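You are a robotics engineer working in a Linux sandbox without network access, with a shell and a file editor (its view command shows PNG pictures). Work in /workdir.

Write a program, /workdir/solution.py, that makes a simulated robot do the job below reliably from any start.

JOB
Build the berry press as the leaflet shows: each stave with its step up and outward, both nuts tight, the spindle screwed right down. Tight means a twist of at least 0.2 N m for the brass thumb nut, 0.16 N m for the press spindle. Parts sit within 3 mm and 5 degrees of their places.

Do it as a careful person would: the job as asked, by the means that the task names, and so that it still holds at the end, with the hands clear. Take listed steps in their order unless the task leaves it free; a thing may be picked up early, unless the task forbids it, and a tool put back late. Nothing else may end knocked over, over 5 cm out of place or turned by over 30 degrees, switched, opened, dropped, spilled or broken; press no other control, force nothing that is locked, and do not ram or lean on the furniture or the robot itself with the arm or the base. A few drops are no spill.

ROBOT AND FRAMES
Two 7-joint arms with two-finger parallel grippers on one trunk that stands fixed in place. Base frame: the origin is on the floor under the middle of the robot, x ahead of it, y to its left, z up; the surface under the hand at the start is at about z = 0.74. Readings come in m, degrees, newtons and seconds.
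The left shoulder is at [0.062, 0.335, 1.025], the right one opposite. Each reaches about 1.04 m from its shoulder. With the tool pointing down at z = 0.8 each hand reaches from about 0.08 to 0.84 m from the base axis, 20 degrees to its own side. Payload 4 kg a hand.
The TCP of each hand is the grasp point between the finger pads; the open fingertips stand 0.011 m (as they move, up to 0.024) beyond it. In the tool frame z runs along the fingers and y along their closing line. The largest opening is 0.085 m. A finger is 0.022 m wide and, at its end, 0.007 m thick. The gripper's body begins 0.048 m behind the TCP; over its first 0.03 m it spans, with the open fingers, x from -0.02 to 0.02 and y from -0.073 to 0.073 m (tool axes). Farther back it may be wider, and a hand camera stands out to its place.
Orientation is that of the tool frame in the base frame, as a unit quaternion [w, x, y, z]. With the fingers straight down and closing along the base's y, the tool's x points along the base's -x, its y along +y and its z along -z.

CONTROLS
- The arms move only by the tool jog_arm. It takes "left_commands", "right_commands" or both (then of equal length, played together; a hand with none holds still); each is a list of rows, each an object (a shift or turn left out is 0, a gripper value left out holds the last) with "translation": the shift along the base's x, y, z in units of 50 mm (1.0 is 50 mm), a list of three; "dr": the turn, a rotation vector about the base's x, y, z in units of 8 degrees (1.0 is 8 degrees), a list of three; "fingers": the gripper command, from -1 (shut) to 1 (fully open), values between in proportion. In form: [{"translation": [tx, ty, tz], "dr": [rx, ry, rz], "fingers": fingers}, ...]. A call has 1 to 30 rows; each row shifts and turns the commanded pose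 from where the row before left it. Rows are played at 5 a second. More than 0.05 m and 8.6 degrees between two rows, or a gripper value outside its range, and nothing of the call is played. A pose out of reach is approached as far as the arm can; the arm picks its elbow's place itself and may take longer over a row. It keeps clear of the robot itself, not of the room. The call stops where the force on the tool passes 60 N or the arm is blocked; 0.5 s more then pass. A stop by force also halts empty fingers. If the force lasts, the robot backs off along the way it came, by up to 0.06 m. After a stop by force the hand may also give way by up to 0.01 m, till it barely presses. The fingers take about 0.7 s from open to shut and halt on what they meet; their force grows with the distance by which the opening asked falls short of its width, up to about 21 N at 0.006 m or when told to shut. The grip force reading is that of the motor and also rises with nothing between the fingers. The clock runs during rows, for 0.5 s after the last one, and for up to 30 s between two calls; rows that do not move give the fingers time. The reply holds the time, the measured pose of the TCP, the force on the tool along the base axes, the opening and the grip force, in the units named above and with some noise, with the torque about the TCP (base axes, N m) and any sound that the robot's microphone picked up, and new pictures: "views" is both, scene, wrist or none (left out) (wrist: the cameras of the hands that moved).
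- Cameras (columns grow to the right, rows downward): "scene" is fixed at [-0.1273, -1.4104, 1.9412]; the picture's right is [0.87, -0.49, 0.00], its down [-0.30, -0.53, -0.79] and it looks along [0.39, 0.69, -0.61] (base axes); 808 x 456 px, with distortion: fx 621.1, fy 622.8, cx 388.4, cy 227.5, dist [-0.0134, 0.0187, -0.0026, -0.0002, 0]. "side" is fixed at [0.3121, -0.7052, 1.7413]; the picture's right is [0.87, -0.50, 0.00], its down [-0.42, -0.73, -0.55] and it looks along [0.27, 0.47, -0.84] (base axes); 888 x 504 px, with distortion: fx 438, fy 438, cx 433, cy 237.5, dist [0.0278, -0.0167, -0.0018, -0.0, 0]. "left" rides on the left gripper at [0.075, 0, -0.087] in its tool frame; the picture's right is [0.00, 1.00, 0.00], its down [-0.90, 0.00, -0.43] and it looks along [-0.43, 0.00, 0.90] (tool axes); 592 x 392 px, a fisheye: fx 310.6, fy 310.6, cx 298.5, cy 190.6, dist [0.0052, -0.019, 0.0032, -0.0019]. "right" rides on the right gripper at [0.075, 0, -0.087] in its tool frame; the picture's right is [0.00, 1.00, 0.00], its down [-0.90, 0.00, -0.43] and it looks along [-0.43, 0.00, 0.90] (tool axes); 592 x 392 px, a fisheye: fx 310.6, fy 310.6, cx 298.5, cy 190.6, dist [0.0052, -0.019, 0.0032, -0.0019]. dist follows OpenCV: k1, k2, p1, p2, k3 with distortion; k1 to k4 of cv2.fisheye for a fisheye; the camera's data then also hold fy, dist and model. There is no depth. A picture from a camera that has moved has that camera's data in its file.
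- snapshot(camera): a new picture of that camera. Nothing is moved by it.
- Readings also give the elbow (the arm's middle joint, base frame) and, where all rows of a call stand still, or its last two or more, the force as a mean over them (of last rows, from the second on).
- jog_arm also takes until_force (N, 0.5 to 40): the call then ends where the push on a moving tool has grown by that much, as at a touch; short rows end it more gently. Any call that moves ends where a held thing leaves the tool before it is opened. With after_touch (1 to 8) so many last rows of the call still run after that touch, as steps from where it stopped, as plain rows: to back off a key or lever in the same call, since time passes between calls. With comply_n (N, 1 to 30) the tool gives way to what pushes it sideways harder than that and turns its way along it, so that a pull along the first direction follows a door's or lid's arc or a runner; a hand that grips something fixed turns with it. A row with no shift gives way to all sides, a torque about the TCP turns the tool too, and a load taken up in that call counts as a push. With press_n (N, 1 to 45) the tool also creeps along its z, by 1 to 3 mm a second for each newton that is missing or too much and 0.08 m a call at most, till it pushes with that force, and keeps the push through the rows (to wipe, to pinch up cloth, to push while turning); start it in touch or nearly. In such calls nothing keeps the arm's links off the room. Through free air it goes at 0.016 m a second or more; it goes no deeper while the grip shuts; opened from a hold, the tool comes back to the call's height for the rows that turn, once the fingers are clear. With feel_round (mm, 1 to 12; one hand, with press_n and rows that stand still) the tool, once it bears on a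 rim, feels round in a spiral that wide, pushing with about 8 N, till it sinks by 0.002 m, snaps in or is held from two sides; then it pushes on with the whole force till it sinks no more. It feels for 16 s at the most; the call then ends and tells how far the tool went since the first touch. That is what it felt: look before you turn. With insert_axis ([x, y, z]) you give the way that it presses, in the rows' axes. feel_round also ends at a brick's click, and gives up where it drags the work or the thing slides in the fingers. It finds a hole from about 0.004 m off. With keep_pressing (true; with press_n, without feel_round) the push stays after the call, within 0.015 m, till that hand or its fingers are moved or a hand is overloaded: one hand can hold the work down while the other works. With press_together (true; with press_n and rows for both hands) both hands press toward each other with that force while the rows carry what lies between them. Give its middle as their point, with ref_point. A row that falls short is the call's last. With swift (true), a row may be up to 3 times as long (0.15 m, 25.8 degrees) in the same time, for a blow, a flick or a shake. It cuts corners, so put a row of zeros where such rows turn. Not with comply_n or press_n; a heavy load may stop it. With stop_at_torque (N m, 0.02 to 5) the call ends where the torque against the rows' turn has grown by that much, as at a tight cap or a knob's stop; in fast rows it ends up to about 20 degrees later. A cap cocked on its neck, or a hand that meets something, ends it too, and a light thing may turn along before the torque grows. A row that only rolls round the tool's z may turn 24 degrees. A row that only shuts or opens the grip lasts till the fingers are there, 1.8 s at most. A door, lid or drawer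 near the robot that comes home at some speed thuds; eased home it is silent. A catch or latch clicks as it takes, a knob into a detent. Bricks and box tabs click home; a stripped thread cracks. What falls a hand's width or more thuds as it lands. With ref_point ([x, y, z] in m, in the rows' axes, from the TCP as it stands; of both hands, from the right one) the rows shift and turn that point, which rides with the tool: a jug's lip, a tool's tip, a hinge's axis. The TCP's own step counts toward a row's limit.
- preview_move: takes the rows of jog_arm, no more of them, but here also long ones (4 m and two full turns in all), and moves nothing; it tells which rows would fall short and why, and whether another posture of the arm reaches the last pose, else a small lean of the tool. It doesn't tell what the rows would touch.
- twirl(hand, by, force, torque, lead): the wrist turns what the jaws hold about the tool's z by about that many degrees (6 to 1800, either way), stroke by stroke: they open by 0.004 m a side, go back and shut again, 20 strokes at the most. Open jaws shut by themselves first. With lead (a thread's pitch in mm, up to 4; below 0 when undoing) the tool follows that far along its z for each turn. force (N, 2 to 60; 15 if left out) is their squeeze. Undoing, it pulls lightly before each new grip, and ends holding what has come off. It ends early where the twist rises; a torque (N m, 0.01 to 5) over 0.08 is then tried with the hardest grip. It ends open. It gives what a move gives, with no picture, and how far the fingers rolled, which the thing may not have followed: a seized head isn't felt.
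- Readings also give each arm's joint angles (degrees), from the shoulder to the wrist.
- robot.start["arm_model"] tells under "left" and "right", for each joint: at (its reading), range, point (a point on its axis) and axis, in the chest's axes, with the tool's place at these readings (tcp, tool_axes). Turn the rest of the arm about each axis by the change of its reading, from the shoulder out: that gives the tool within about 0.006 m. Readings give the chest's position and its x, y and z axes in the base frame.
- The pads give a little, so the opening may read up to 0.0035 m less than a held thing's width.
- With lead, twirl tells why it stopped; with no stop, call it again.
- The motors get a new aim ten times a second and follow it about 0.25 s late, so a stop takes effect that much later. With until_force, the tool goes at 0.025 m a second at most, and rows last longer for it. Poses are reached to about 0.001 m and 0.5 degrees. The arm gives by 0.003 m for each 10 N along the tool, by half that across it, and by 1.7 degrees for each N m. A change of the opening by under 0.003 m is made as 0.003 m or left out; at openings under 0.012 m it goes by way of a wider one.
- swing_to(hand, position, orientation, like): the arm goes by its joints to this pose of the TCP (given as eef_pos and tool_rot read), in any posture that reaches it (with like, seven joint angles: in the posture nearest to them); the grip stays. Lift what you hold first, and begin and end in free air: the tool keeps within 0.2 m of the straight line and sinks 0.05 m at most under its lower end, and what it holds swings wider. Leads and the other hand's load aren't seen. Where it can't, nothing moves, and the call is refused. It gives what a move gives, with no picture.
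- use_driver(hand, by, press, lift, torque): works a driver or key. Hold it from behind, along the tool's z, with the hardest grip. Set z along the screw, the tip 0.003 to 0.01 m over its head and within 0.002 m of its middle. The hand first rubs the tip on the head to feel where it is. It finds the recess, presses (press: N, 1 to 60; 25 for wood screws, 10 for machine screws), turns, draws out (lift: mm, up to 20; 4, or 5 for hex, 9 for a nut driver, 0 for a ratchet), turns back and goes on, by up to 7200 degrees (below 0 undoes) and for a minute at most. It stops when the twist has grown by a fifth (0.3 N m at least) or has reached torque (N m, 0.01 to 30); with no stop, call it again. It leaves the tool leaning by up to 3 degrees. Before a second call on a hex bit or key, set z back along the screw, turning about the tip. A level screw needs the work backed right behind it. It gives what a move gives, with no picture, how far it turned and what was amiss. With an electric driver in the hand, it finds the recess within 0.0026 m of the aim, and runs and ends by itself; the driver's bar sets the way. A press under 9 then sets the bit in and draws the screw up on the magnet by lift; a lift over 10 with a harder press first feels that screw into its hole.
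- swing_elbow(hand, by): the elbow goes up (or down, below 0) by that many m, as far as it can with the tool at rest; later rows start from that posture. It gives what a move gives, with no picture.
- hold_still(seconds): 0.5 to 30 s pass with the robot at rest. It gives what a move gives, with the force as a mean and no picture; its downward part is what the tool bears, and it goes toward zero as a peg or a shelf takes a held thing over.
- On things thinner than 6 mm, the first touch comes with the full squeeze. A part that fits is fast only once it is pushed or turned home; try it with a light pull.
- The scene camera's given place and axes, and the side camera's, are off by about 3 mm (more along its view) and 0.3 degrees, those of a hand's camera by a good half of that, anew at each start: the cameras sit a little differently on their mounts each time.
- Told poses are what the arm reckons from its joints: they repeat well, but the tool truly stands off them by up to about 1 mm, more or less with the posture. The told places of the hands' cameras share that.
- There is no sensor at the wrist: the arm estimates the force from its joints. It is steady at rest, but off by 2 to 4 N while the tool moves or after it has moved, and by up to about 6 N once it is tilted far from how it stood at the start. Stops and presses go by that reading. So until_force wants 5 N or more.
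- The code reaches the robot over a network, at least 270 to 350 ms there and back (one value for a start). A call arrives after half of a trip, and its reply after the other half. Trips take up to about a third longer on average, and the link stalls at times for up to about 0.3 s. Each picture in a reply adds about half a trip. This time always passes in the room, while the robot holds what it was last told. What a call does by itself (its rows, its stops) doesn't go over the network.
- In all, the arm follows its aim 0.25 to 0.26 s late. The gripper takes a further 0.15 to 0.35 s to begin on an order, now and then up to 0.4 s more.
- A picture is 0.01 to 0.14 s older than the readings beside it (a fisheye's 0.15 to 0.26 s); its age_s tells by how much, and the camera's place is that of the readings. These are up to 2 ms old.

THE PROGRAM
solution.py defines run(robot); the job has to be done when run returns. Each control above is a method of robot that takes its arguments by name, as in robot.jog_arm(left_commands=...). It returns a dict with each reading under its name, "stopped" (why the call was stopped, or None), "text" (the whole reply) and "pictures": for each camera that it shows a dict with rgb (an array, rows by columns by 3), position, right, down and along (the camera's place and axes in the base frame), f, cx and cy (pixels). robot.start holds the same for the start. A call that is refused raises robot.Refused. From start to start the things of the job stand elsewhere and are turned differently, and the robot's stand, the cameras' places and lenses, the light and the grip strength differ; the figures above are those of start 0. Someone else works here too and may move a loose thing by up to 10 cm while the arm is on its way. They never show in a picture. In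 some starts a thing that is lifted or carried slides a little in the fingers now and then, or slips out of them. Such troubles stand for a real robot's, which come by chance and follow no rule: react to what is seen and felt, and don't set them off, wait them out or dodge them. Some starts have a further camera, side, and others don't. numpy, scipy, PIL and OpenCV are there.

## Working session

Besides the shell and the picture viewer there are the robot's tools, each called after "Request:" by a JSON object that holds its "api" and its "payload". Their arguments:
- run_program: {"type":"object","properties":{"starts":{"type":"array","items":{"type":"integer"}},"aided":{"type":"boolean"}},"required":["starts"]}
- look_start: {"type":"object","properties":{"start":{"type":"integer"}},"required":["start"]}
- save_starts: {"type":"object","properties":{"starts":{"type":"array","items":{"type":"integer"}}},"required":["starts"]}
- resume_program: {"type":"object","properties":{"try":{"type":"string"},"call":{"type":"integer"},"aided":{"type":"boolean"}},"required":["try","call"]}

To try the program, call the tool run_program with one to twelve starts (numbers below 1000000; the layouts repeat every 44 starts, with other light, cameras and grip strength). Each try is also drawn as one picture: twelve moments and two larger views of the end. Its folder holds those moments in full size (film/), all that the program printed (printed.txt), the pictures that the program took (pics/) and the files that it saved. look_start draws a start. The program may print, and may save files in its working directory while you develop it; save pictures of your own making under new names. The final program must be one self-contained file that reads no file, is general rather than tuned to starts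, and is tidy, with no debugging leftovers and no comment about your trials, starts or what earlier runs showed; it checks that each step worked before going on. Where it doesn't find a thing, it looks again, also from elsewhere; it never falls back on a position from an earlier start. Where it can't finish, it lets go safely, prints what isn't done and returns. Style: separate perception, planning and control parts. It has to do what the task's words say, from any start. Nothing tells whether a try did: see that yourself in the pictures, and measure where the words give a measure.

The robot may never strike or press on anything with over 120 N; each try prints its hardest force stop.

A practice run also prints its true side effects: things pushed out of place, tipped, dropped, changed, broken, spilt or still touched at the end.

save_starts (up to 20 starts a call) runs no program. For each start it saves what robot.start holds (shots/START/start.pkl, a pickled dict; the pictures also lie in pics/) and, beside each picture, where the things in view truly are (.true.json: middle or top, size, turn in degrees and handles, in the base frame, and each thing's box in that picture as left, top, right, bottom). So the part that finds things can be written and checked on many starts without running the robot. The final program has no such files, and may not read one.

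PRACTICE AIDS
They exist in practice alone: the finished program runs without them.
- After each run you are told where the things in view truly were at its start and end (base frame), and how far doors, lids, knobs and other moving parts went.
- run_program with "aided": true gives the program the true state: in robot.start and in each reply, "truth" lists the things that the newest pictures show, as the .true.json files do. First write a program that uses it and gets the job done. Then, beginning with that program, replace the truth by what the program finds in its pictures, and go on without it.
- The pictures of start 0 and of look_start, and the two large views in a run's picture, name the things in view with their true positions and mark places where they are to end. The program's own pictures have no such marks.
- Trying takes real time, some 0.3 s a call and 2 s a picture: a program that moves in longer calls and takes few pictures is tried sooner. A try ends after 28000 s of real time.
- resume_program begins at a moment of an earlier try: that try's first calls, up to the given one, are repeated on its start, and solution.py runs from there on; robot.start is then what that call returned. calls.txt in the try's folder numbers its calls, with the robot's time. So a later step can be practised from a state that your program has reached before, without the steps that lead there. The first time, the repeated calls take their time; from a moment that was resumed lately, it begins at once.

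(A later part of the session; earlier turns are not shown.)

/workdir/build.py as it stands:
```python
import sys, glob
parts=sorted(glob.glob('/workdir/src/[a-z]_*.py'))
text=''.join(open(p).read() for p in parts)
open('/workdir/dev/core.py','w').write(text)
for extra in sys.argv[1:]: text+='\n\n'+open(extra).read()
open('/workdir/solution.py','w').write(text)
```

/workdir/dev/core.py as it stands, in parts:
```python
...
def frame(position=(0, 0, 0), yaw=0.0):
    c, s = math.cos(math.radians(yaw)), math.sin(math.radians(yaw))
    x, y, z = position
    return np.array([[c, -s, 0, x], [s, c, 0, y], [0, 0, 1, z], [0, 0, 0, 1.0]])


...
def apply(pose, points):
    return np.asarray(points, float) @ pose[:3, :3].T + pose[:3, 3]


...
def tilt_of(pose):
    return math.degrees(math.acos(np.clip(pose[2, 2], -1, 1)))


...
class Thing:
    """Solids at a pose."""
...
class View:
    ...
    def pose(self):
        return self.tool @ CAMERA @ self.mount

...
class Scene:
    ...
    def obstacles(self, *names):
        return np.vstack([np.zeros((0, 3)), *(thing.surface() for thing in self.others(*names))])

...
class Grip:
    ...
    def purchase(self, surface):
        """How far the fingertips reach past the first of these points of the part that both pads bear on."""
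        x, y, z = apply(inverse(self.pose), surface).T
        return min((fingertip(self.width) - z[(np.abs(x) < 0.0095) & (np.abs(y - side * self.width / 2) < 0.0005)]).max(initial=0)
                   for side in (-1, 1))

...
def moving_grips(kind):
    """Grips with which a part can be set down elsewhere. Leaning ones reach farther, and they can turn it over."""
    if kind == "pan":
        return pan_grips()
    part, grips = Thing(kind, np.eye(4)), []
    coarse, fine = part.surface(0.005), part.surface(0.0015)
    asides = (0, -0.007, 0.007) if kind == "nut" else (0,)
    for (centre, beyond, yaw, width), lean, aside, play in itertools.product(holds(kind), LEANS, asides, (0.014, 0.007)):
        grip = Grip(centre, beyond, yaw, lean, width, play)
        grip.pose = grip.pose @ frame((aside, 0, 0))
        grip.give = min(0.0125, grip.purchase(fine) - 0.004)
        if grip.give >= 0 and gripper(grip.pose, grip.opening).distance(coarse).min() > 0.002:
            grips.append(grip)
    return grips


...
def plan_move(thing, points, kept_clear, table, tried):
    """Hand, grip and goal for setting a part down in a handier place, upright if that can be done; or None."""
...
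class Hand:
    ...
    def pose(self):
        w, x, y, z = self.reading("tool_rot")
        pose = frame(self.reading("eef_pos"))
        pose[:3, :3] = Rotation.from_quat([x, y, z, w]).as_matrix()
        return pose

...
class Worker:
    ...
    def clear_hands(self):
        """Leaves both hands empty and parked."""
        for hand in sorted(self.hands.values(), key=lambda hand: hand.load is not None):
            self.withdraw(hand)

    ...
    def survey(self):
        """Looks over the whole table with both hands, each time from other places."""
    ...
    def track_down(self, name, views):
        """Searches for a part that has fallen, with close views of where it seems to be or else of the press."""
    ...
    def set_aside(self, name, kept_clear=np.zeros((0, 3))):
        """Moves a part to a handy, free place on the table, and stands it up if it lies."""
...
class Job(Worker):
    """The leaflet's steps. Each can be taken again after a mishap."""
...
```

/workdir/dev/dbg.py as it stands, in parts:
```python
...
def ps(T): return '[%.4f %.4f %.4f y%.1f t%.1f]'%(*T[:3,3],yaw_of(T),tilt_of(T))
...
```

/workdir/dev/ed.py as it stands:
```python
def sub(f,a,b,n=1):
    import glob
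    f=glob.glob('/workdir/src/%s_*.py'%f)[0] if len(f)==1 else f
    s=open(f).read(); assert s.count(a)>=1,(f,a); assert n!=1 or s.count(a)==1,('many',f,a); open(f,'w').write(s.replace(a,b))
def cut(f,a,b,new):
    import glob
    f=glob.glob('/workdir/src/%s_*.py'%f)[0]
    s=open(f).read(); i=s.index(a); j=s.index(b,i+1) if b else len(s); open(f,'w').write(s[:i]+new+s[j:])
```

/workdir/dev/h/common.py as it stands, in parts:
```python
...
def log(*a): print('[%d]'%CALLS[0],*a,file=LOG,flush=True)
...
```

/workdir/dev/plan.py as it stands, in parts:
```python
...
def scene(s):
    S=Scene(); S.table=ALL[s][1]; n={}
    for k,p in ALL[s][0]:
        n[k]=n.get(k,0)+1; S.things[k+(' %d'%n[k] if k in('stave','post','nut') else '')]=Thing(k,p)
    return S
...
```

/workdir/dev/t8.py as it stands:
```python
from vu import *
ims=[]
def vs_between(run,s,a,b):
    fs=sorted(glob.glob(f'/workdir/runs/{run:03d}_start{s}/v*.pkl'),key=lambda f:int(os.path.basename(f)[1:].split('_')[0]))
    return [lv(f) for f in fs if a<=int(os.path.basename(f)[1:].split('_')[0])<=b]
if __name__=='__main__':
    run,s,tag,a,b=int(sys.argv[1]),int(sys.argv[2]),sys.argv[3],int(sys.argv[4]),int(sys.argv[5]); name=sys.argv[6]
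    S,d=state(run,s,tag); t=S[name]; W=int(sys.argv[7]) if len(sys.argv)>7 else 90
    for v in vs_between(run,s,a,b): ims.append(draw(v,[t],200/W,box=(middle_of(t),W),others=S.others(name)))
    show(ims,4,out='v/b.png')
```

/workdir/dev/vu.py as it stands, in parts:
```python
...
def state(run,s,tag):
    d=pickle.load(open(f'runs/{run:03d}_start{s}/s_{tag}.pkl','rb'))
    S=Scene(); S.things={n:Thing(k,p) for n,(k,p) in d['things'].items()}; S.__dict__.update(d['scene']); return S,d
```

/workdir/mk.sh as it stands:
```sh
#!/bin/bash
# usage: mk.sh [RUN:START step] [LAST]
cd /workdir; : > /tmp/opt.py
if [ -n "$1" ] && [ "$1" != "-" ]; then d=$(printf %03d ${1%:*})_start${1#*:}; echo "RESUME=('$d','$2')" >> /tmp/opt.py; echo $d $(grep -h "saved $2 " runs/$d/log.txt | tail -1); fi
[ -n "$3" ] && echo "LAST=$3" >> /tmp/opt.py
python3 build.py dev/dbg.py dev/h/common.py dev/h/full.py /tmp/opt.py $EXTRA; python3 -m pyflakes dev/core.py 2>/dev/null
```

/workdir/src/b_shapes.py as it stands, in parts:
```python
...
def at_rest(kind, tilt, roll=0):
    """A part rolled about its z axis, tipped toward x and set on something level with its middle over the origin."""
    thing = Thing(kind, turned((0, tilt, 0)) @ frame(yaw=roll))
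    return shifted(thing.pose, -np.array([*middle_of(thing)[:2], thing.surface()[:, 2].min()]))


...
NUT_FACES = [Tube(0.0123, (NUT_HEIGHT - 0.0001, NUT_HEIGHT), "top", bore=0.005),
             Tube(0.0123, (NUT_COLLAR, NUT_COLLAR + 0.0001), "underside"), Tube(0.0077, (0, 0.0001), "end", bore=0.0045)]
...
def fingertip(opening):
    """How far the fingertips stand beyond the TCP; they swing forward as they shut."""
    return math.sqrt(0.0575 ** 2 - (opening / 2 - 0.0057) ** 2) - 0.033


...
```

```bash
cd /workdir; cat > /tmp/e1.py <<'E'
from ed import *
sub('e','asides = (0, -0.007, 0.007)','asides = (0, -0.005, 0.005, -0.009, 0.009)')
sub('e','np.abs(x) < 0.0095','np.abs(x) < 0.0105')
E
cd dev; PYTHONPATH=$PYTHONPATH:. python3 /tmp/e1.py; cd ..; python3 build.py; cat > /tmp/t1.py <<'E'
from t8 import *
import time,re
S,d=state(61,24,'r2')
for tilt,yaw in ((90,0),(90,90),(90,180),(180,0)):
    t=Thing('nut',frame((0.45,-0.4,0.74),yaw)@at_rest('nut',tilt))
    t0=time.time(); r=plan_move(t,S.obstacles(),np.zeros((0,3)),S.table,[]); print(tilt,yaw,r and (r[0],ps(t.pose@r[1].pose),'give %.4f'%r[1].give,ps(r[2]),ps(r[2]@r[1].pose)),'%.0fs'%(time.time()-t0))
    g=r[1]; tip=fingertip(g.width)
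    for P in (t.pose,r[2]): print('   tip corners rel. nut middle',np.round(1000*(apply(P@g.pose,[(-0.011,0,tip),(0.011,0,tip)])-apply(P,(0,0,0.01))),1).tolist())
E
cd dev; PYTHONPATH=$PYTHONPATH:. python3 /tmp/t1.py
```

```text
90 0 ('right', '[0.4674 -0.4000 0.7688 y-0.0 t150.0]', 'give 0.0033', '[0.4940 -0.4590 0.7400 y-120.0 t0.0]', '[0.5019 -0.4453 0.7649 y-120.0 t120.0]') 3s
   tip corners rel. nut middle [[-6.6, 0.0, 0.5], [12.4, 0.0, -10.5]]
   tip corners rel. nut middle [[0.2, 0.4, -6.6], [-5.3, -9.1, 12.4]]
90 90 ('right', '[0.4500 -0.3826 0.7688 y90.0 t150.0]', 'give 0.0033', '[0.4940 -0.3540 0.7400 y-120.0 t0.0]', '[0.5019 -0.3403 0.7649 y-120.0 t120.0]') 8s
   tip corners rel. nut middle [[0.0, -6.6, 0.5], [0.0, 12.4, -10.5]]
   tip corners rel. nut middle [[0.2, 0.4, -6.6], [-5.3, -9.1, 12.4]]
90 180 ('right', '[0.4565 -0.4000 0.7695 y-0.0 t180.0]', 'give 0.0058', '[0.4558 -0.3895 0.7530 y-120.0 t90.0]', '[0.4553 -0.3904 0.7695 y60.0 t180.0]') 3s
   tip corners rel. nut middle [[-2.0, 0.0, -7.5], [20.0, 0.0, -7.5]]
   tip corners rel. nut middle [[-1.0, -1.7, -7.5], [10.0, 17.3, -7.5]]
180 0 ('right', '[0.4370 -0.4075 0.7640 y30.0 t120.0]', 'give 0.0026', '[0.4558 -0.3895 0.7530 y150.0 t90.0]', '[0.4603 -0.3817 0.7680 y60.0 t150.0]') 36s
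   tip corners rel. nut middle [[0.3, 0.2, -2.5], [9.8, 5.7, 16.6]]
   tip corners rel. nut middle [[-1.3, -2.2, -0.3], [8.3, 14.3, -11.3]]
```

```bash
cd /workdir; cat dev/h/drops.py; cat > dev/h/x.py <<'E'
_hr=handy_rests; FORCE=[None]
def handy_rests(kind):
    r=_hr(kind); return r if FORCE[0] is None else r[FORCE[0]:FORCE[0]+1]
def flips(job):
    name='nut 1'
    def state(): log('STATE',name,ps(job.scene[name].pose) if name in job.scene.things else None)
    def until(test,force):
        for k in range(5):
            if test(tilt_of(job.scene[name].pose)): return True
            FORCE[0]=force
            try: job.set_aside(name)
            except Trouble:
                job.clear_hands(); job.track_down(name,[]) if name in job.scene.things else job.survey()
            state()
        return False
    for rep in range(2):
        name='nut %d'%(rep+1); job.tried_grips=[]
        until(lambda t:t>70,1); until(lambda t:t>170,2); log('FLIPPED'); job.tried_grips=[]
        log('RESULT',until(lambda t:t<10,None))
_js=Job.steps
def _xs(self): return _js(self)[:1]+[('flips',lambda:flips(self))]
Job.steps=_xs
TRIES=2
E
EXTRA=dev/h/x.py ./mk.sh
```

```text
import random
RATE=globals().get('RATE',0.15); _R=[None]
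_co=Worker.close_on
def close_on(self,hand,name,grip):
    _co(self,hand,name,grip)
    if _R[0] is None: _R[0]=random.Random(int(1e4*self.link.robot.start['left_eef_pos'][0])+CALLS[0]+globals().get('SEED',0))
    r=_R[0]; rate=RATE*(0.6 if 'stave' in name else 1.4)
    hand.doom=(r.uniform(0.01,0.03) if r.random()<0.2 else r.uniform(0.03,0.45)) if r.random()<rate else None
Worker.close_on=close_on
_fo=Hand.follow
def follow(self,poses,**o):
    if not self.load or getattr(self,'doom',None) is None or o: return _fo(self,poses,**o)
    d=np.cumsum([np.linalg.norm(place_of(b)-place_of(a)) for a,b in zip([self.aim,*poses],poses)])
    if not len(d) or d[-1]<self.doom:
        self.doom-=d[-1] if len(d) else 0; return _fo(self,poses,**o)
    k=int(np.argmax(d>=self.doom)); self.doom=None
    if k>25: _fo(self,poses[:k-5]); poses=poses[k-5:]; k=5
    rows,end=rows_along(self.aim,poses[:k+1])
    for r in rows[max(0,k-1):]: r.update(finger_row(min(0.085,self.opening+0.012)))
    r=self.play(rows); self.aim=self.pose
    log('DROP',self.load_name,ps(self.carried.pose),r['stopped'])
    self.rest(3); self.set_opening(0)
    return 'dropped it (harness)'
Hand.follow=follow
```

Request:
{"api": "run_program", "payload": {"starts": [25,3,28,11]}}

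```text
start 25: the program ran to its end; ended at 1034 s after 269 calls; force stops 1, the hardest at 60 N; side effects: none; picture: runs/062_start25/film.png
truly, at the start (base frame, m): press base middle [0.629, -0.157, 0.836], turned -84.0 degrees; juice pan middle [0.617, 0.069, 0.755], turned -85.0 degrees; basket stave middle [0.669, -0.383, 0.792], turned -104.0 degrees; basket stave middle [0.659, -0.423, 0.792], turned -104.0 degrees; basket stave middle [0.648, -0.464, 0.792], turned -104.0 degrees; basket stave middle [0.638, -0.505, 0.792], turned -104.0 degrees; basket stave middle [0.628, -0.546, 0.792], turned -104.0 degrees; basket stave middle [0.719, -0.395, 0.792], turned -104.0 degrees; basket stave middle [0.709, -0.436, 0.792], turned -104.0 degrees; basket stave middle [0.699, -0.477, 0.792], turned -104.0 degrees; basket stave middle [0.689, -0.517, 0.792], turned -104.0 degrees; basket stave middle [0.679, -0.558, 0.792], turned -104.0 degrees; green hoop middle [0.627, 0.256, 0.748], turned 173.0 degrees; press stamp middle [0.459, 0.099, 0.788], turned 87.0 degrees; press post middle [0.452, 0.197, 0.802], turned -165.0 degrees; press post middle [0.469, -0.13, 0.802], turned -162.0 degrees
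truly, at the end (base frame, m): press base middle [0.659, -0.209, 0.844], turned -69.0 degrees; juice pan middle [0.617, 0.069, 0.755], turned -85.0 degrees; basket stave middle [0.669, -0.383, 0.792], turned -104.0 degrees; basket stave middle [0.659, -0.423, 0.792], turned -104.0 degrees; basket stave middle [0.649, -0.464, 0.792], turned -104.0 degrees; basket stave middle [0.639, -0.505, 0.792], turned -104.0 degrees; basket stave middle [0.628, -0.546, 0.792], turned -104.0 degrees; basket stave middle [0.72, -0.395, 0.792], turned -104.0 degrees; basket stave middle [0.709, -0.436, 0.792], turned -104.0 degrees; basket stave middle [0.699, -0.477, 0.792], turned -104.0 degrees; basket stave middle [0.689, -0.517, 0.792], turned -104.0 degrees; basket stave middle [0.679, -0.558, 0.792], turned -104.0 degrees; green hoop middle [0.627, 0.256, 0.748], turned 173.0 degrees; press stamp middle [0.459, 0.099, 0.788], turned 87.0 degrees; press post middle [0.452, 0.197, 0.802], turned -165.0 degrees; press post middle [0.469, -0.13, 0.802], turned -162.0 degrees
Trouble: the right hand falls short of its aim.
Trouble: the nut 1 has not been found.
Giving up, as it failed 2 times. Not done: flips.

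start 3: the program ran to its end; ended at 1157 s after 378 calls; force stops 0; side effects: none; picture: runs/062_start3/film.png
truly, at the start (base frame, m): press base middle [0.681, -0.037, 0.836], turned -89.0 degrees; juice pan middle [0.691, 0.207, 0.755], turned -94.0 degrees; basket stave middle [0.727, -0.24, 0.792], turned -120.0 degrees; basket stave middle [0.705, -0.276, 0.792], turned -120.0 degrees; basket stave middle [0.684, -0.313, 0.792], turned -120.0 degrees; basket stave middle [0.663, -0.349, 0.792], turned -120.0 degrees; basket stave middle [0.642, -0.385, 0.792], turned -120.0 degrees; basket stave middle [0.772, -0.267, 0.792], turned -120.0 degrees; basket stave middle [0.75, -0.303, 0.792], turned -120.0 degrees; basket stave middle [0.729, -0.339, 0.792], turned -120.0 degrees; basket stave middle [0.708, -0.375, 0.792], turned -120.0 degrees; basket stave middle [0.686, -0.411, 0.792], turned -120.0 degrees; green hoop middle [0.738, 0.393, 0.748], turned -81.0 degrees; press stamp middle [0.455, 0.146, 0.788], turned 3.0 degrees; press post middle [0.499, 0.349, 0.802], turned 20.0 degrees; press post middle [0.563, 0.166, 0.802], turned 78.0 degrees
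truly, at the end (base frame, m): press base middle [0.681, -0.037, 0.836], turned -89.0 degrees; juice pan middle [0.691, 0.207, 0.755], turned -94.0 degrees; basket stave middle [0.727, -0.24, 0.792], turned -120.0 degrees; basket stave middle [0.705, -0.276, 0.792], turned -120.0 degrees; basket stave middle [0.684, -0.313, 0.792], turned -120.0 degrees; basket stave middle [0.663, -0.349, 0.792], turned -120.0 degrees; basket stave middle [0.642, -0.385, 0.792], turned -120.0 degrees; basket stave middle [0.772, -0.267, 0.792], turned -120.0 degrees; basket stave middle [0.75, -0.303, 0.792], turned -120.0 degrees; basket stave middle [0.729, -0.339, 0.792], turned -120.0 degrees; basket stave middle [0.708, -0.375, 0.792], turned -120.0 degrees; basket stave middle [0.686, -0.411, 0.792], turned -120.0 degrees; green hoop middle [0.738, 0.393, 0.748], turned -81.0 degrees; press stamp middle [0.455, 0.146, 0.788], turned 3.0 degrees; press post middle [0.499, 0.349, 0.802], turned 20.0 degrees; press post middle [0.563, 0.166, 0.802], turned 78.0 degrees
The press is built.

start 28: the program ran to its end; ended at 814 s after 285 calls; force stops 0; side effects: none; picture: runs/062_start28/film.png
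truly, at the start (base frame, m): press base middle [0.56, 0.053, 0.836], turned -79.0 degrees; juice pan middle [0.556, 0.304, 0.755], turned 95.0 degrees; basket stave middle [0.591, -0.173, 0.792], turned -87.0 degrees; basket stave middle [0.594, -0.215, 0.792], turned -87.0 degrees; basket stave middle [0.596, -0.257, 0.792], turned -87.0 degrees; basket stave middle [0.599, -0.299, 0.792], turned -87.0 degrees; basket stave middle [0.601, -0.341, 0.792], turned -87.0 degrees; basket stave middle [0.643, -0.17, 0.792], turned -87.0 degrees; basket stave middle [0.646, -0.212, 0.792], turned -87.0 degrees; basket stave middle [0.648, -0.254, 0.792], turned -87.0 degrees; basket stave middle [0.651, -0.296, 0.792], turned -87.0 degrees; basket stave middle [0.653, -0.338, 0.792], turned -87.0 degrees; green hoop middle [0.518, 0.462, 0.748], turned -74.0 degrees; press stamp middle [0.364, 0.336, 0.788], turned -91.0 degrees; press post middle [0.619, 0.505, 0.802], turned 90.0 degrees; press post middle [0.429, 0.255, 0.802], turned -61.0 degrees
truly, at the end (base frame, m): press base middle [0.56, 0.053, 0.836], turned -79.0 degrees; juice pan middle [0.556, 0.304, 0.755], turned 95.0 degrees; basket stave middle [0.591, -0.173, 0.792], turned -87.0 degrees; basket stave middle [0.594, -0.215, 0.792], turned -87.0 degrees; basket stave middle [0.596, -0.257, 0.792], turned -87.0 degrees; basket stave middle [0.599, -0.299, 0.792], turned -87.0 degrees; basket stave middle [0.601, -0.341, 0.792], turned -87.0 degrees; basket stave middle [0.643, -0.17, 0.792], turned -87.0 degrees; basket stave middle [0.646, -0.212, 0.792], turned -87.0 degrees; basket stave middle [0.648, -0.254, 0.792], turned -87.0 degrees; basket stave middle [0.651, -0.296, 0.792], turned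 -87.0 degrees; basket stave middle [0.653, -0.338, 0.792], turned -87.0 degrees; green hoop middle [0.518, 0.462, 0.748], turned -74.0 degrees; press stamp middle [0.364, 0.336, 0.788], turned -91.0 degrees; press post middle [0.619, 0.505, 0.802], turned 90.0 degrees; press post middle [0.429, 0.255, 0.802], turned -61.0 degrees
The press is built.

start 11: the program ran to its end; ended at 1002 s after 341 calls; force stops 0; side effects: none; picture: runs/062_start11/film.png
truly, at the start (base frame, m): press base middle [0.667, -0.07, 0.836], turned -2.0 degrees; juice pan middle [0.646, 0.168, 0.755], turned 5.0 degrees; basket stave middle [0.618, -0.319, 0.792], turned -59.0 degrees; basket stave middle [0.64, -0.355, 0.792], turned -59.0 degrees; basket stave middle [0.661, -0.391, 0.792], turned -59.0 degrees; basket stave middle [0.682, -0.428, 0.792], turned -59.0 degrees; basket stave middle [0.704, -0.464, 0.792], turned -59.0 degrees; basket stave middle [0.663, -0.293, 0.792], turned -59.0 degrees; basket stave middle [0.684, -0.329, 0.792], turned -59.0 degrees; basket stave middle [0.706, -0.365, 0.792], turned -59.0 degrees; basket stave middle [0.727, -0.401, 0.792], turned -59.0 degrees; basket stave middle [0.748, -0.437, 0.792], turned -59.0 degrees; green hoop middle [0.871, 0.401, 0.748], turned -86.0 degrees; press stamp middle [0.468, 0.144, 0.788], turned 169.0 degrees; press post middle [0.455, -0.028, 0.802], turned 170.0 degrees; press post middle [0.554, 0.411, 0.802], turned 147.0 degrees
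truly, at the end (base frame, m): press base middle [0.667, -0.07, 0.836], turned -2.0 degrees; juice pan middle [0.646, 0.168, 0.755], turned 5.0 degrees; basket stave middle [0.618, -0.319, 0.792], turned -59.0 degrees; basket stave middle [0.64, -0.355, 0.792], turned -59.0 degrees; basket stave middle [0.661, -0.391, 0.792], turned -59.0 degrees; basket stave middle [0.682, -0.428, 0.792], turned -59.0 degrees; basket stave middle [0.704, -0.464, 0.792], turned -59.0 degrees; basket stave middle [0.663, -0.293, 0.792], turned -59.0 degrees; basket stave middle [0.684, -0.329, 0.792], turned -59.0 degrees; basket stave middle [0.706, -0.365, 0.792], turned -59.0 degrees; basket stave middle [0.727, -0.401, 0.792], turned -59.0 degrees; basket stave middle [0.748, -0.437, 0.792], turned -59.0 degrees; green hoop middle [0.871, 0.401, 0.748], turned -86.0 degrees; press stamp middle [0.468, 0.144, 0.788], turned 169.0 degrees; press post middle [0.455, -0.028, 0.802], turned 170.0 degrees; press post middle [0.554, 0.411, 0.802], turned 147.0 degrees
The press is built.
```

```bash
cd /workdir
for s in 25 3 28 11; do echo "### $s"; grep -E "rack |STATE|RESULT|FLIPPED|TROUBLE|STOP|SOUND|plan_move|plan_drag" runs/062_start$s/log.txt | grep -v "TRUTH\|survey" | cut -c1-190; done
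```

```text
### 25
[54] rack 3 ['0.75', '0.47']
[54] rack [-1. -0.  0.][0. 0. 0.]
[54] plan_move nut [0.5661 -0.3249 0.7400 y0.0 t0.0] -> ('left', '[0.4483 0.3875 0.7530 y30.0 t90.0]')
[67] TROUBLE the fingers did not get hold of the nut 1 < until set_aside take close_on close_on
[97] STATE nut 1 [0.6563 -0.3289 0.7400 y55.0 t0.0]
[97] plan_move nut [0.6563 -0.3289 0.7400 y55.0 t0.0] -> None
[97] plan_drag right [0.6563 -0.3289 0.7822 y-60.0 t180.0] [0.07 0.   0.  ]
[99] STOP jog_arm stopped in row 8 (right hand): the held thing left the tool; the commanded pose is now the measured one
[99] TROUBLE the right hand stopped in row 8 (right hand): the held thing left the tool; the commanded pose is now the measured one < until set_aside drag_clear travel move
[120] STATE nut 1 [0.6997 -0.3423 0.7731 y18.0 t84.8]
[120] plan_move nut [0.6997 -0.3423 0.7731 y18.0 t84.8] -> None
[120] plan_drag right [0.6956 -0.3343 0.8140 y0.0 t180.0] [0.07 0.   0.  ]
[135] plan_move nut [0.7525 -0.3153 0.7712 y108.8 t79.2] -> None
[135] plan_drag right [0.7320 -0.3212 0.8122 y-0.0 t160.0] [0.035 0.    0.   ]
[137] STOP jog_arm stopped in row 5 (right hand): the force on the tool passed its limit at 60 N (the readings are from after the stop); the commanded pose is now the measured one
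[137] TROUBLE the right hand stopped in row 5 (right hand): the force on the tool passed its limit at 60 N (the readings are from after the stop); the commanded pose is now the measured one 
[149] STATE nut 1 [0.7126 -0.3372 0.7603 y-38.6 t60.5]
[149] plan_move nut [0.7126 -0.3372 0.7603 y-38.6 t60.5] -> None
[149] plan_drag right [0.7060 -0.3375 0.8062 y0.0 t180.0] [0.061 0.035 0.   ]
[173] plan_move nut [0.6979 -0.3384 0.7648 y31.5 t107.9] -> None
[173] plan_drag right [0.7065 -0.3358 0.8027 y0.0 t180.0] [0.061 0.035 0.   ]
[197] plan_move nut [0.6967 -0.3376 0.7626 y116.0 t111.7] -> None
[197] plan_drag right [0.7061 -0.3362 0.8000 y0.0 t180.0] [0.061 0.035 0.   ]
[223] TROUBLE no hand can move the nut 1 < persist <lambda> flips until set_aside
[229] TROUBLE the right hand falls short of its aim < track_down look_about look_round travel move
[266] TROUBLE the nut 1 has not been found < persist <lambda> flips until __getitem__
[266] TROUBLE it failed 2 times < _run_code <module> run persist persist
### 3
[54] rack 3 ['0.69', '0.45']
[54] rack [-1.8  0.6  0. ][ 0.   0.  -0.1]
[54] plan_move nut [0.4600 -0.2187 0.7400 y-0.0 t0.0] -> ('right', '[0.4978 -0.6415 0.7530 y-30.0 t90.0]')
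[82] STATE nut 1 [0.4958 -0.6388 0.7507 y-70.1 t87.8]
[82] plan_move nut [0.4958 -0.6388 0.7507 y-70.1 t87.8] -> None
[82] plan_drag right [0.4907 -0.6468 0.7913 y-30.0 t180.0] [-0.035  0.     0.   ]
[98] plan_move nut [0.4725 -0.6347 0.7506 y152.2 t88.1] -> None
[98] plan_drag right [0.4701 -0.6442 0.7910 y-30.0 t180.0] [-0.03  -0.017  0.   ]
[113] plan_move nut [0.4589 -0.6498 0.7550 y-85.0 t180.0] -> ('right', '[0.4520 -0.6480 0.7550 y-90.0 t180.0]')
[129] STATE nut 1 [0.4520 -0.6480 0.7550 y-90.0 t180.0]
[129] FLIPPED
[129] plan_move nut [0.4520 -0.6480 0.7550 y-90.0 t180.0] -> ('right', '[0.4585 -0.6442 0.7530 y120.0 t90.0]')
[154] STATE nut 1 [0.4616 -0.6454 0.7508 y-75.5 t91.6]
[154] plan_move nut [0.4616 -0.6454 0.7508 y-75.5 t91.6] -> ('right', '[0.4520 -0.6480 0.7400 y0.0 t0.0]')
[180] STATE nut 1 [0.4522 -0.6482 0.7400 y66.9 t0.0]
[180] RESULT True
[180] plan_move nut [0.5063 -0.3056 0.7400 y-0.0 t0.0] -> ('right', '[0.6238 -0.5785 0.7530 y-3.4 t90.0]')
[208] STATE nut 2 [0.6219 -0.5773 0.7505 y-32.3 t89.9]
[208] plan_move nut [0.6219 -0.5773 0.7505 y-32.3 t89.9] -> None
[208] plan_drag right [0.6161 -0.5855 0.7907 y-30.0 t180.0] [0.035 0.    0.   ]
[223] plan_move nut [0.6326 -0.5811 0.7506 y18.9 t90.7] -> None
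[223] plan_drag right [0.6304 -0.5858 0.7908 y-30.0 t180.0] [0.035 0.    0.   ]
[237] plan_move nut [0.6473 -0.5864 0.7439 y-34.9 t43.5] -> None
[237] plan_drag right [0.6454 -0.5872 0.7909 y-30.0 t180.0] [-0.03  -0.017  0.   ]
[252] TROUBLE no hand can move the nut 2 < persist <lambda> flips until set_aside
[264] STATE nut 2 [0.6392 -0.5914 0.7506 y-22.8 t86.9]
[264] plan_move nut [0.6392 -0.5914 0.7506 y-22.8 t86.9] -> None
[264] plan_drag right [0.6336 -0.5991 0.7912 y-30.0 t180.0] [-0.    -0.035  0.   ]
[280] plan_move nut [0.6397 -0.6152 0.7507 y-25.1 t90.7] -> None
[280] plan_drag right [0.6365 -0.6194 0.7908 y-30.0 t180.0] [0.035 0.    0.   ]
[295] plan_move nut [0.6571 -0.6195 0.7457 y-101.1 t45.0] -> None
[295] plan_drag right [0.6569 -0.6209 0.7927 y-30.0 t180.0] [-0.    -0.035  0.   ]
[310] TROUBLE no hand can move the nut 2 < persist <lambda> flips until set_aside
[322] STATE nut 2 [0.6547 -0.6542 0.7550 y-125.0 t180.0]
[322] FLIPPED
[322] plan_move nut [0.6547 -0.6542 0.7550 y-125.0 t180.0] -> ('right', '[0.6238 -0.5785 0.7530 y-30.0 t90.0]')
[350] STATE nut 2 [0.6214 -0.5758 0.7530 y-121.8 t90.0]
[350] plan_move nut [0.6214 -0.5758 0.7530 y-121.8 t90.0] -> ('right', '[0.5360 -0.5430 0.7400 y120.0 t0.0]')
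[375] STATE nut 2 [0.5371 -0.5446 0.7400 y-148.7 t0.0]
[375] RESULT True
### 28
[54] rack 3 ['0.75', '0.43']
[54] rack [1.8 1.6 0. ][ 0.   0.  -0.1]
[54] plan_move nut [0.4259 -0.2241 0.7400 y-0.0 t0.0] -> ('right', '[0.5113 -0.5915 0.7530 y150.0 t90.0]')
[78] STATE nut 1 [0.5151 -0.5941 0.7530 y60.0 t90.0]
[78] plan_move nut [0.5151 -0.5941 0.7530 y60.0 t90.0] -> ('right', '[0.5150 -0.5850 0.7550 y-120.0 t180.0]')
[103] STATE nut 1 [0.5150 -0.5845 0.7550 y20.0 t180.0]
[103] FLIPPED
[103] plan_move nut [0.5150 -0.5845 0.7550 y20.0 t180.0] -> ('right', '[0.5215 -0.5812 0.7530 y-60.0 t90.0]')
[131] STATE nut 1 [0.5258 -0.5850 0.7530 y-150.2 t90.0]
[131] plan_move nut [0.5258 -0.5850 0.7530 y-150.2 t90.0] -> ('right', '[0.5150 -0.5850 0.7400 y-120.0 t0.0]')
[158] STATE nut 1 [0.5145 -0.5854 0.7400 y98.0 t0.0]
[158] RESULT True
[158] plan_move nut [0.3256 -0.1575 0.7400 y0.0 t0.0] -> ('left', '[0.4348 0.6475 0.7530 y-123.4 t90.0]')
[187] STATE nut 2 [0.4324 0.6467 0.7530 y116.5 t90.0]
[187] plan_move nut [0.4324 0.6467 0.7530 y116.5 t90.0] -> ('left', '[0.4310 0.6540 0.7550 y-60.0 t180.0]')
[215] STATE nut 2 [0.4310 0.6519 0.7550 y-164.9 t180.0]
[215] FLIPPED
[215] plan_move nut [0.4310 0.6519 0.7550 y-164.9 t180.0] -> ('left', '[0.4375 0.6503 0.7530 y-120.0 t90.0]')
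[240] STATE nut 2 [0.4371 0.6479 0.7505 y-128.6 t87.4]
[240] plan_move nut [0.4371 0.6479 0.7505 y-128.6 t87.4] -> ('left', '[0.4375 0.6503 0.7530 y-120.0 t90.0]')
[256] STATE nut 2 [0.4375 0.6503 0.7530 y-120.0 t90.0]
[256] plan_move nut [0.4375 0.6503 0.7530 y-120.0 t90.0] -> ('left', '[0.4940 0.6120 0.7400 y150.0 t0.0]')
[282] STATE nut 2 [0.4922 0.6122 0.7400 y57.8 t0.0]
[282] RESULT True
### 11
[54] rack 3 ['0.77', '0.49']
[54] rack [0.4 2.6 0. ][ 0.   0.  -0.1]
[54] plan_move nut [0.5292 -0.2250 0.7400 y0.0 t0.0] -> ('right', '[0.4348 -0.7045 0.7530 y-3.4 t90.0]')
[80] STATE nut 1 [0.4315 -0.7030 0.7530 y-118.7 t90.0]
[80] plan_move nut [0.4315 -0.7030 0.7530 y-118.7 t90.0] -> ('right', '[0.4310 -0.7320 0.7550 y-150.0 t180.0]')
[109] STATE nut 1 [0.4293 -0.7337 0.7550 y15.0 t180.0]
[109] FLIPPED
[109] plan_move nut [0.4293 -0.7337 0.7550 y15.0 t180.0] -> ('right', '[0.4273 -0.7385 0.7530 y150.0 t90.0]')
[120] STOP jog_arm stopped in row 3 (right hand): the held thing left the tool; the commanded pose is now the measured one
[120] TROUBLE the right hand stopped in row 3 (right hand): the held thing left the tool; the commanded pose is now the measured one < flips until set_aside take move
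[157] STATE nut 1 [0.4269 -0.7453 0.7550 y95.0 t180.0]
[157] plan_move nut [0.4269 -0.7453 0.7550 y95.0 t180.0] -> ('right', '[0.4273 -0.7385 0.7530 y150.0 t90.0]')
[185] STATE nut 1 [0.4270 -0.7394 0.7509 y150.9 t88.8]
[185] plan_move nut [0.4270 -0.7394 0.7509 y150.9 t88.8] -> ('right', '[0.4273 -0.7385 0.7530 y150.0 t90.0]')
[199] STATE nut 1 [0.4273 -0.7385 0.7530 y150.0 t90.0]
[199] plan_move nut [0.4273 -0.7385 0.7530 y150.0 t90.0] -> ('right', '[0.4310 -0.6900 0.7400 y-30.0 t0.0]')
[228] STATE nut 1 [0.4309 -0.6892 0.7400 y-172.7 t0.0]
[228] RESULT True
[228] plan_move nut [0.4498 -0.2336 0.7400 y0.0 t0.0] -> ('left', '[0.4978 0.5845 0.7530 y-150.0 t90.0]')
[256] STATE nut 2 [0.4989 0.5839 0.7530 y118.7 t90.0]
[256] plan_move nut [0.4989 0.5839 0.7530 y118.7 t90.0] -> ('left', '[0.5780 0.5910 0.7550 y120.0 t180.0]')
[281] STATE nut 2 [0.5771 0.5920 0.7550 y180.0 t180.0]
[281] FLIPPED
[281] plan_move nut [0.5771 0.5920 0.7550 y180.0 t180.0] -> ('left', '[0.5215 0.5873 0.7530 y60.0 t90.0]')
[307] STATE nut 2 [0.5210 0.5858 0.7530 y151.7 t90.0]
[307] plan_move nut [0.5210 0.5858 0.7530 y151.7 t90.0] -> ('left', '[0.5570 0.5070 0.7400 y-90.0 t0.0]')
[337] STATE nut 2 [0.5596 0.5062 0.7400 y78.7 t0.0]
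[337] RESULT True
```

```bash
cd /workdir; ls; wc -l src/*
```

```text
build.py
dev
lg
mk.sh
mont.py
pics
runs
shots
solution.py
src
start0
v
   275 src/a_geometry.py
   133 src/b_shapes.py
   291 src/c_vision.py
   501 src/d_scene.py
   516 src/e_planning.py
   188 src/f_control.py
   319 src/g_skills.py
   362 src/h_job.py
  2585 total
```

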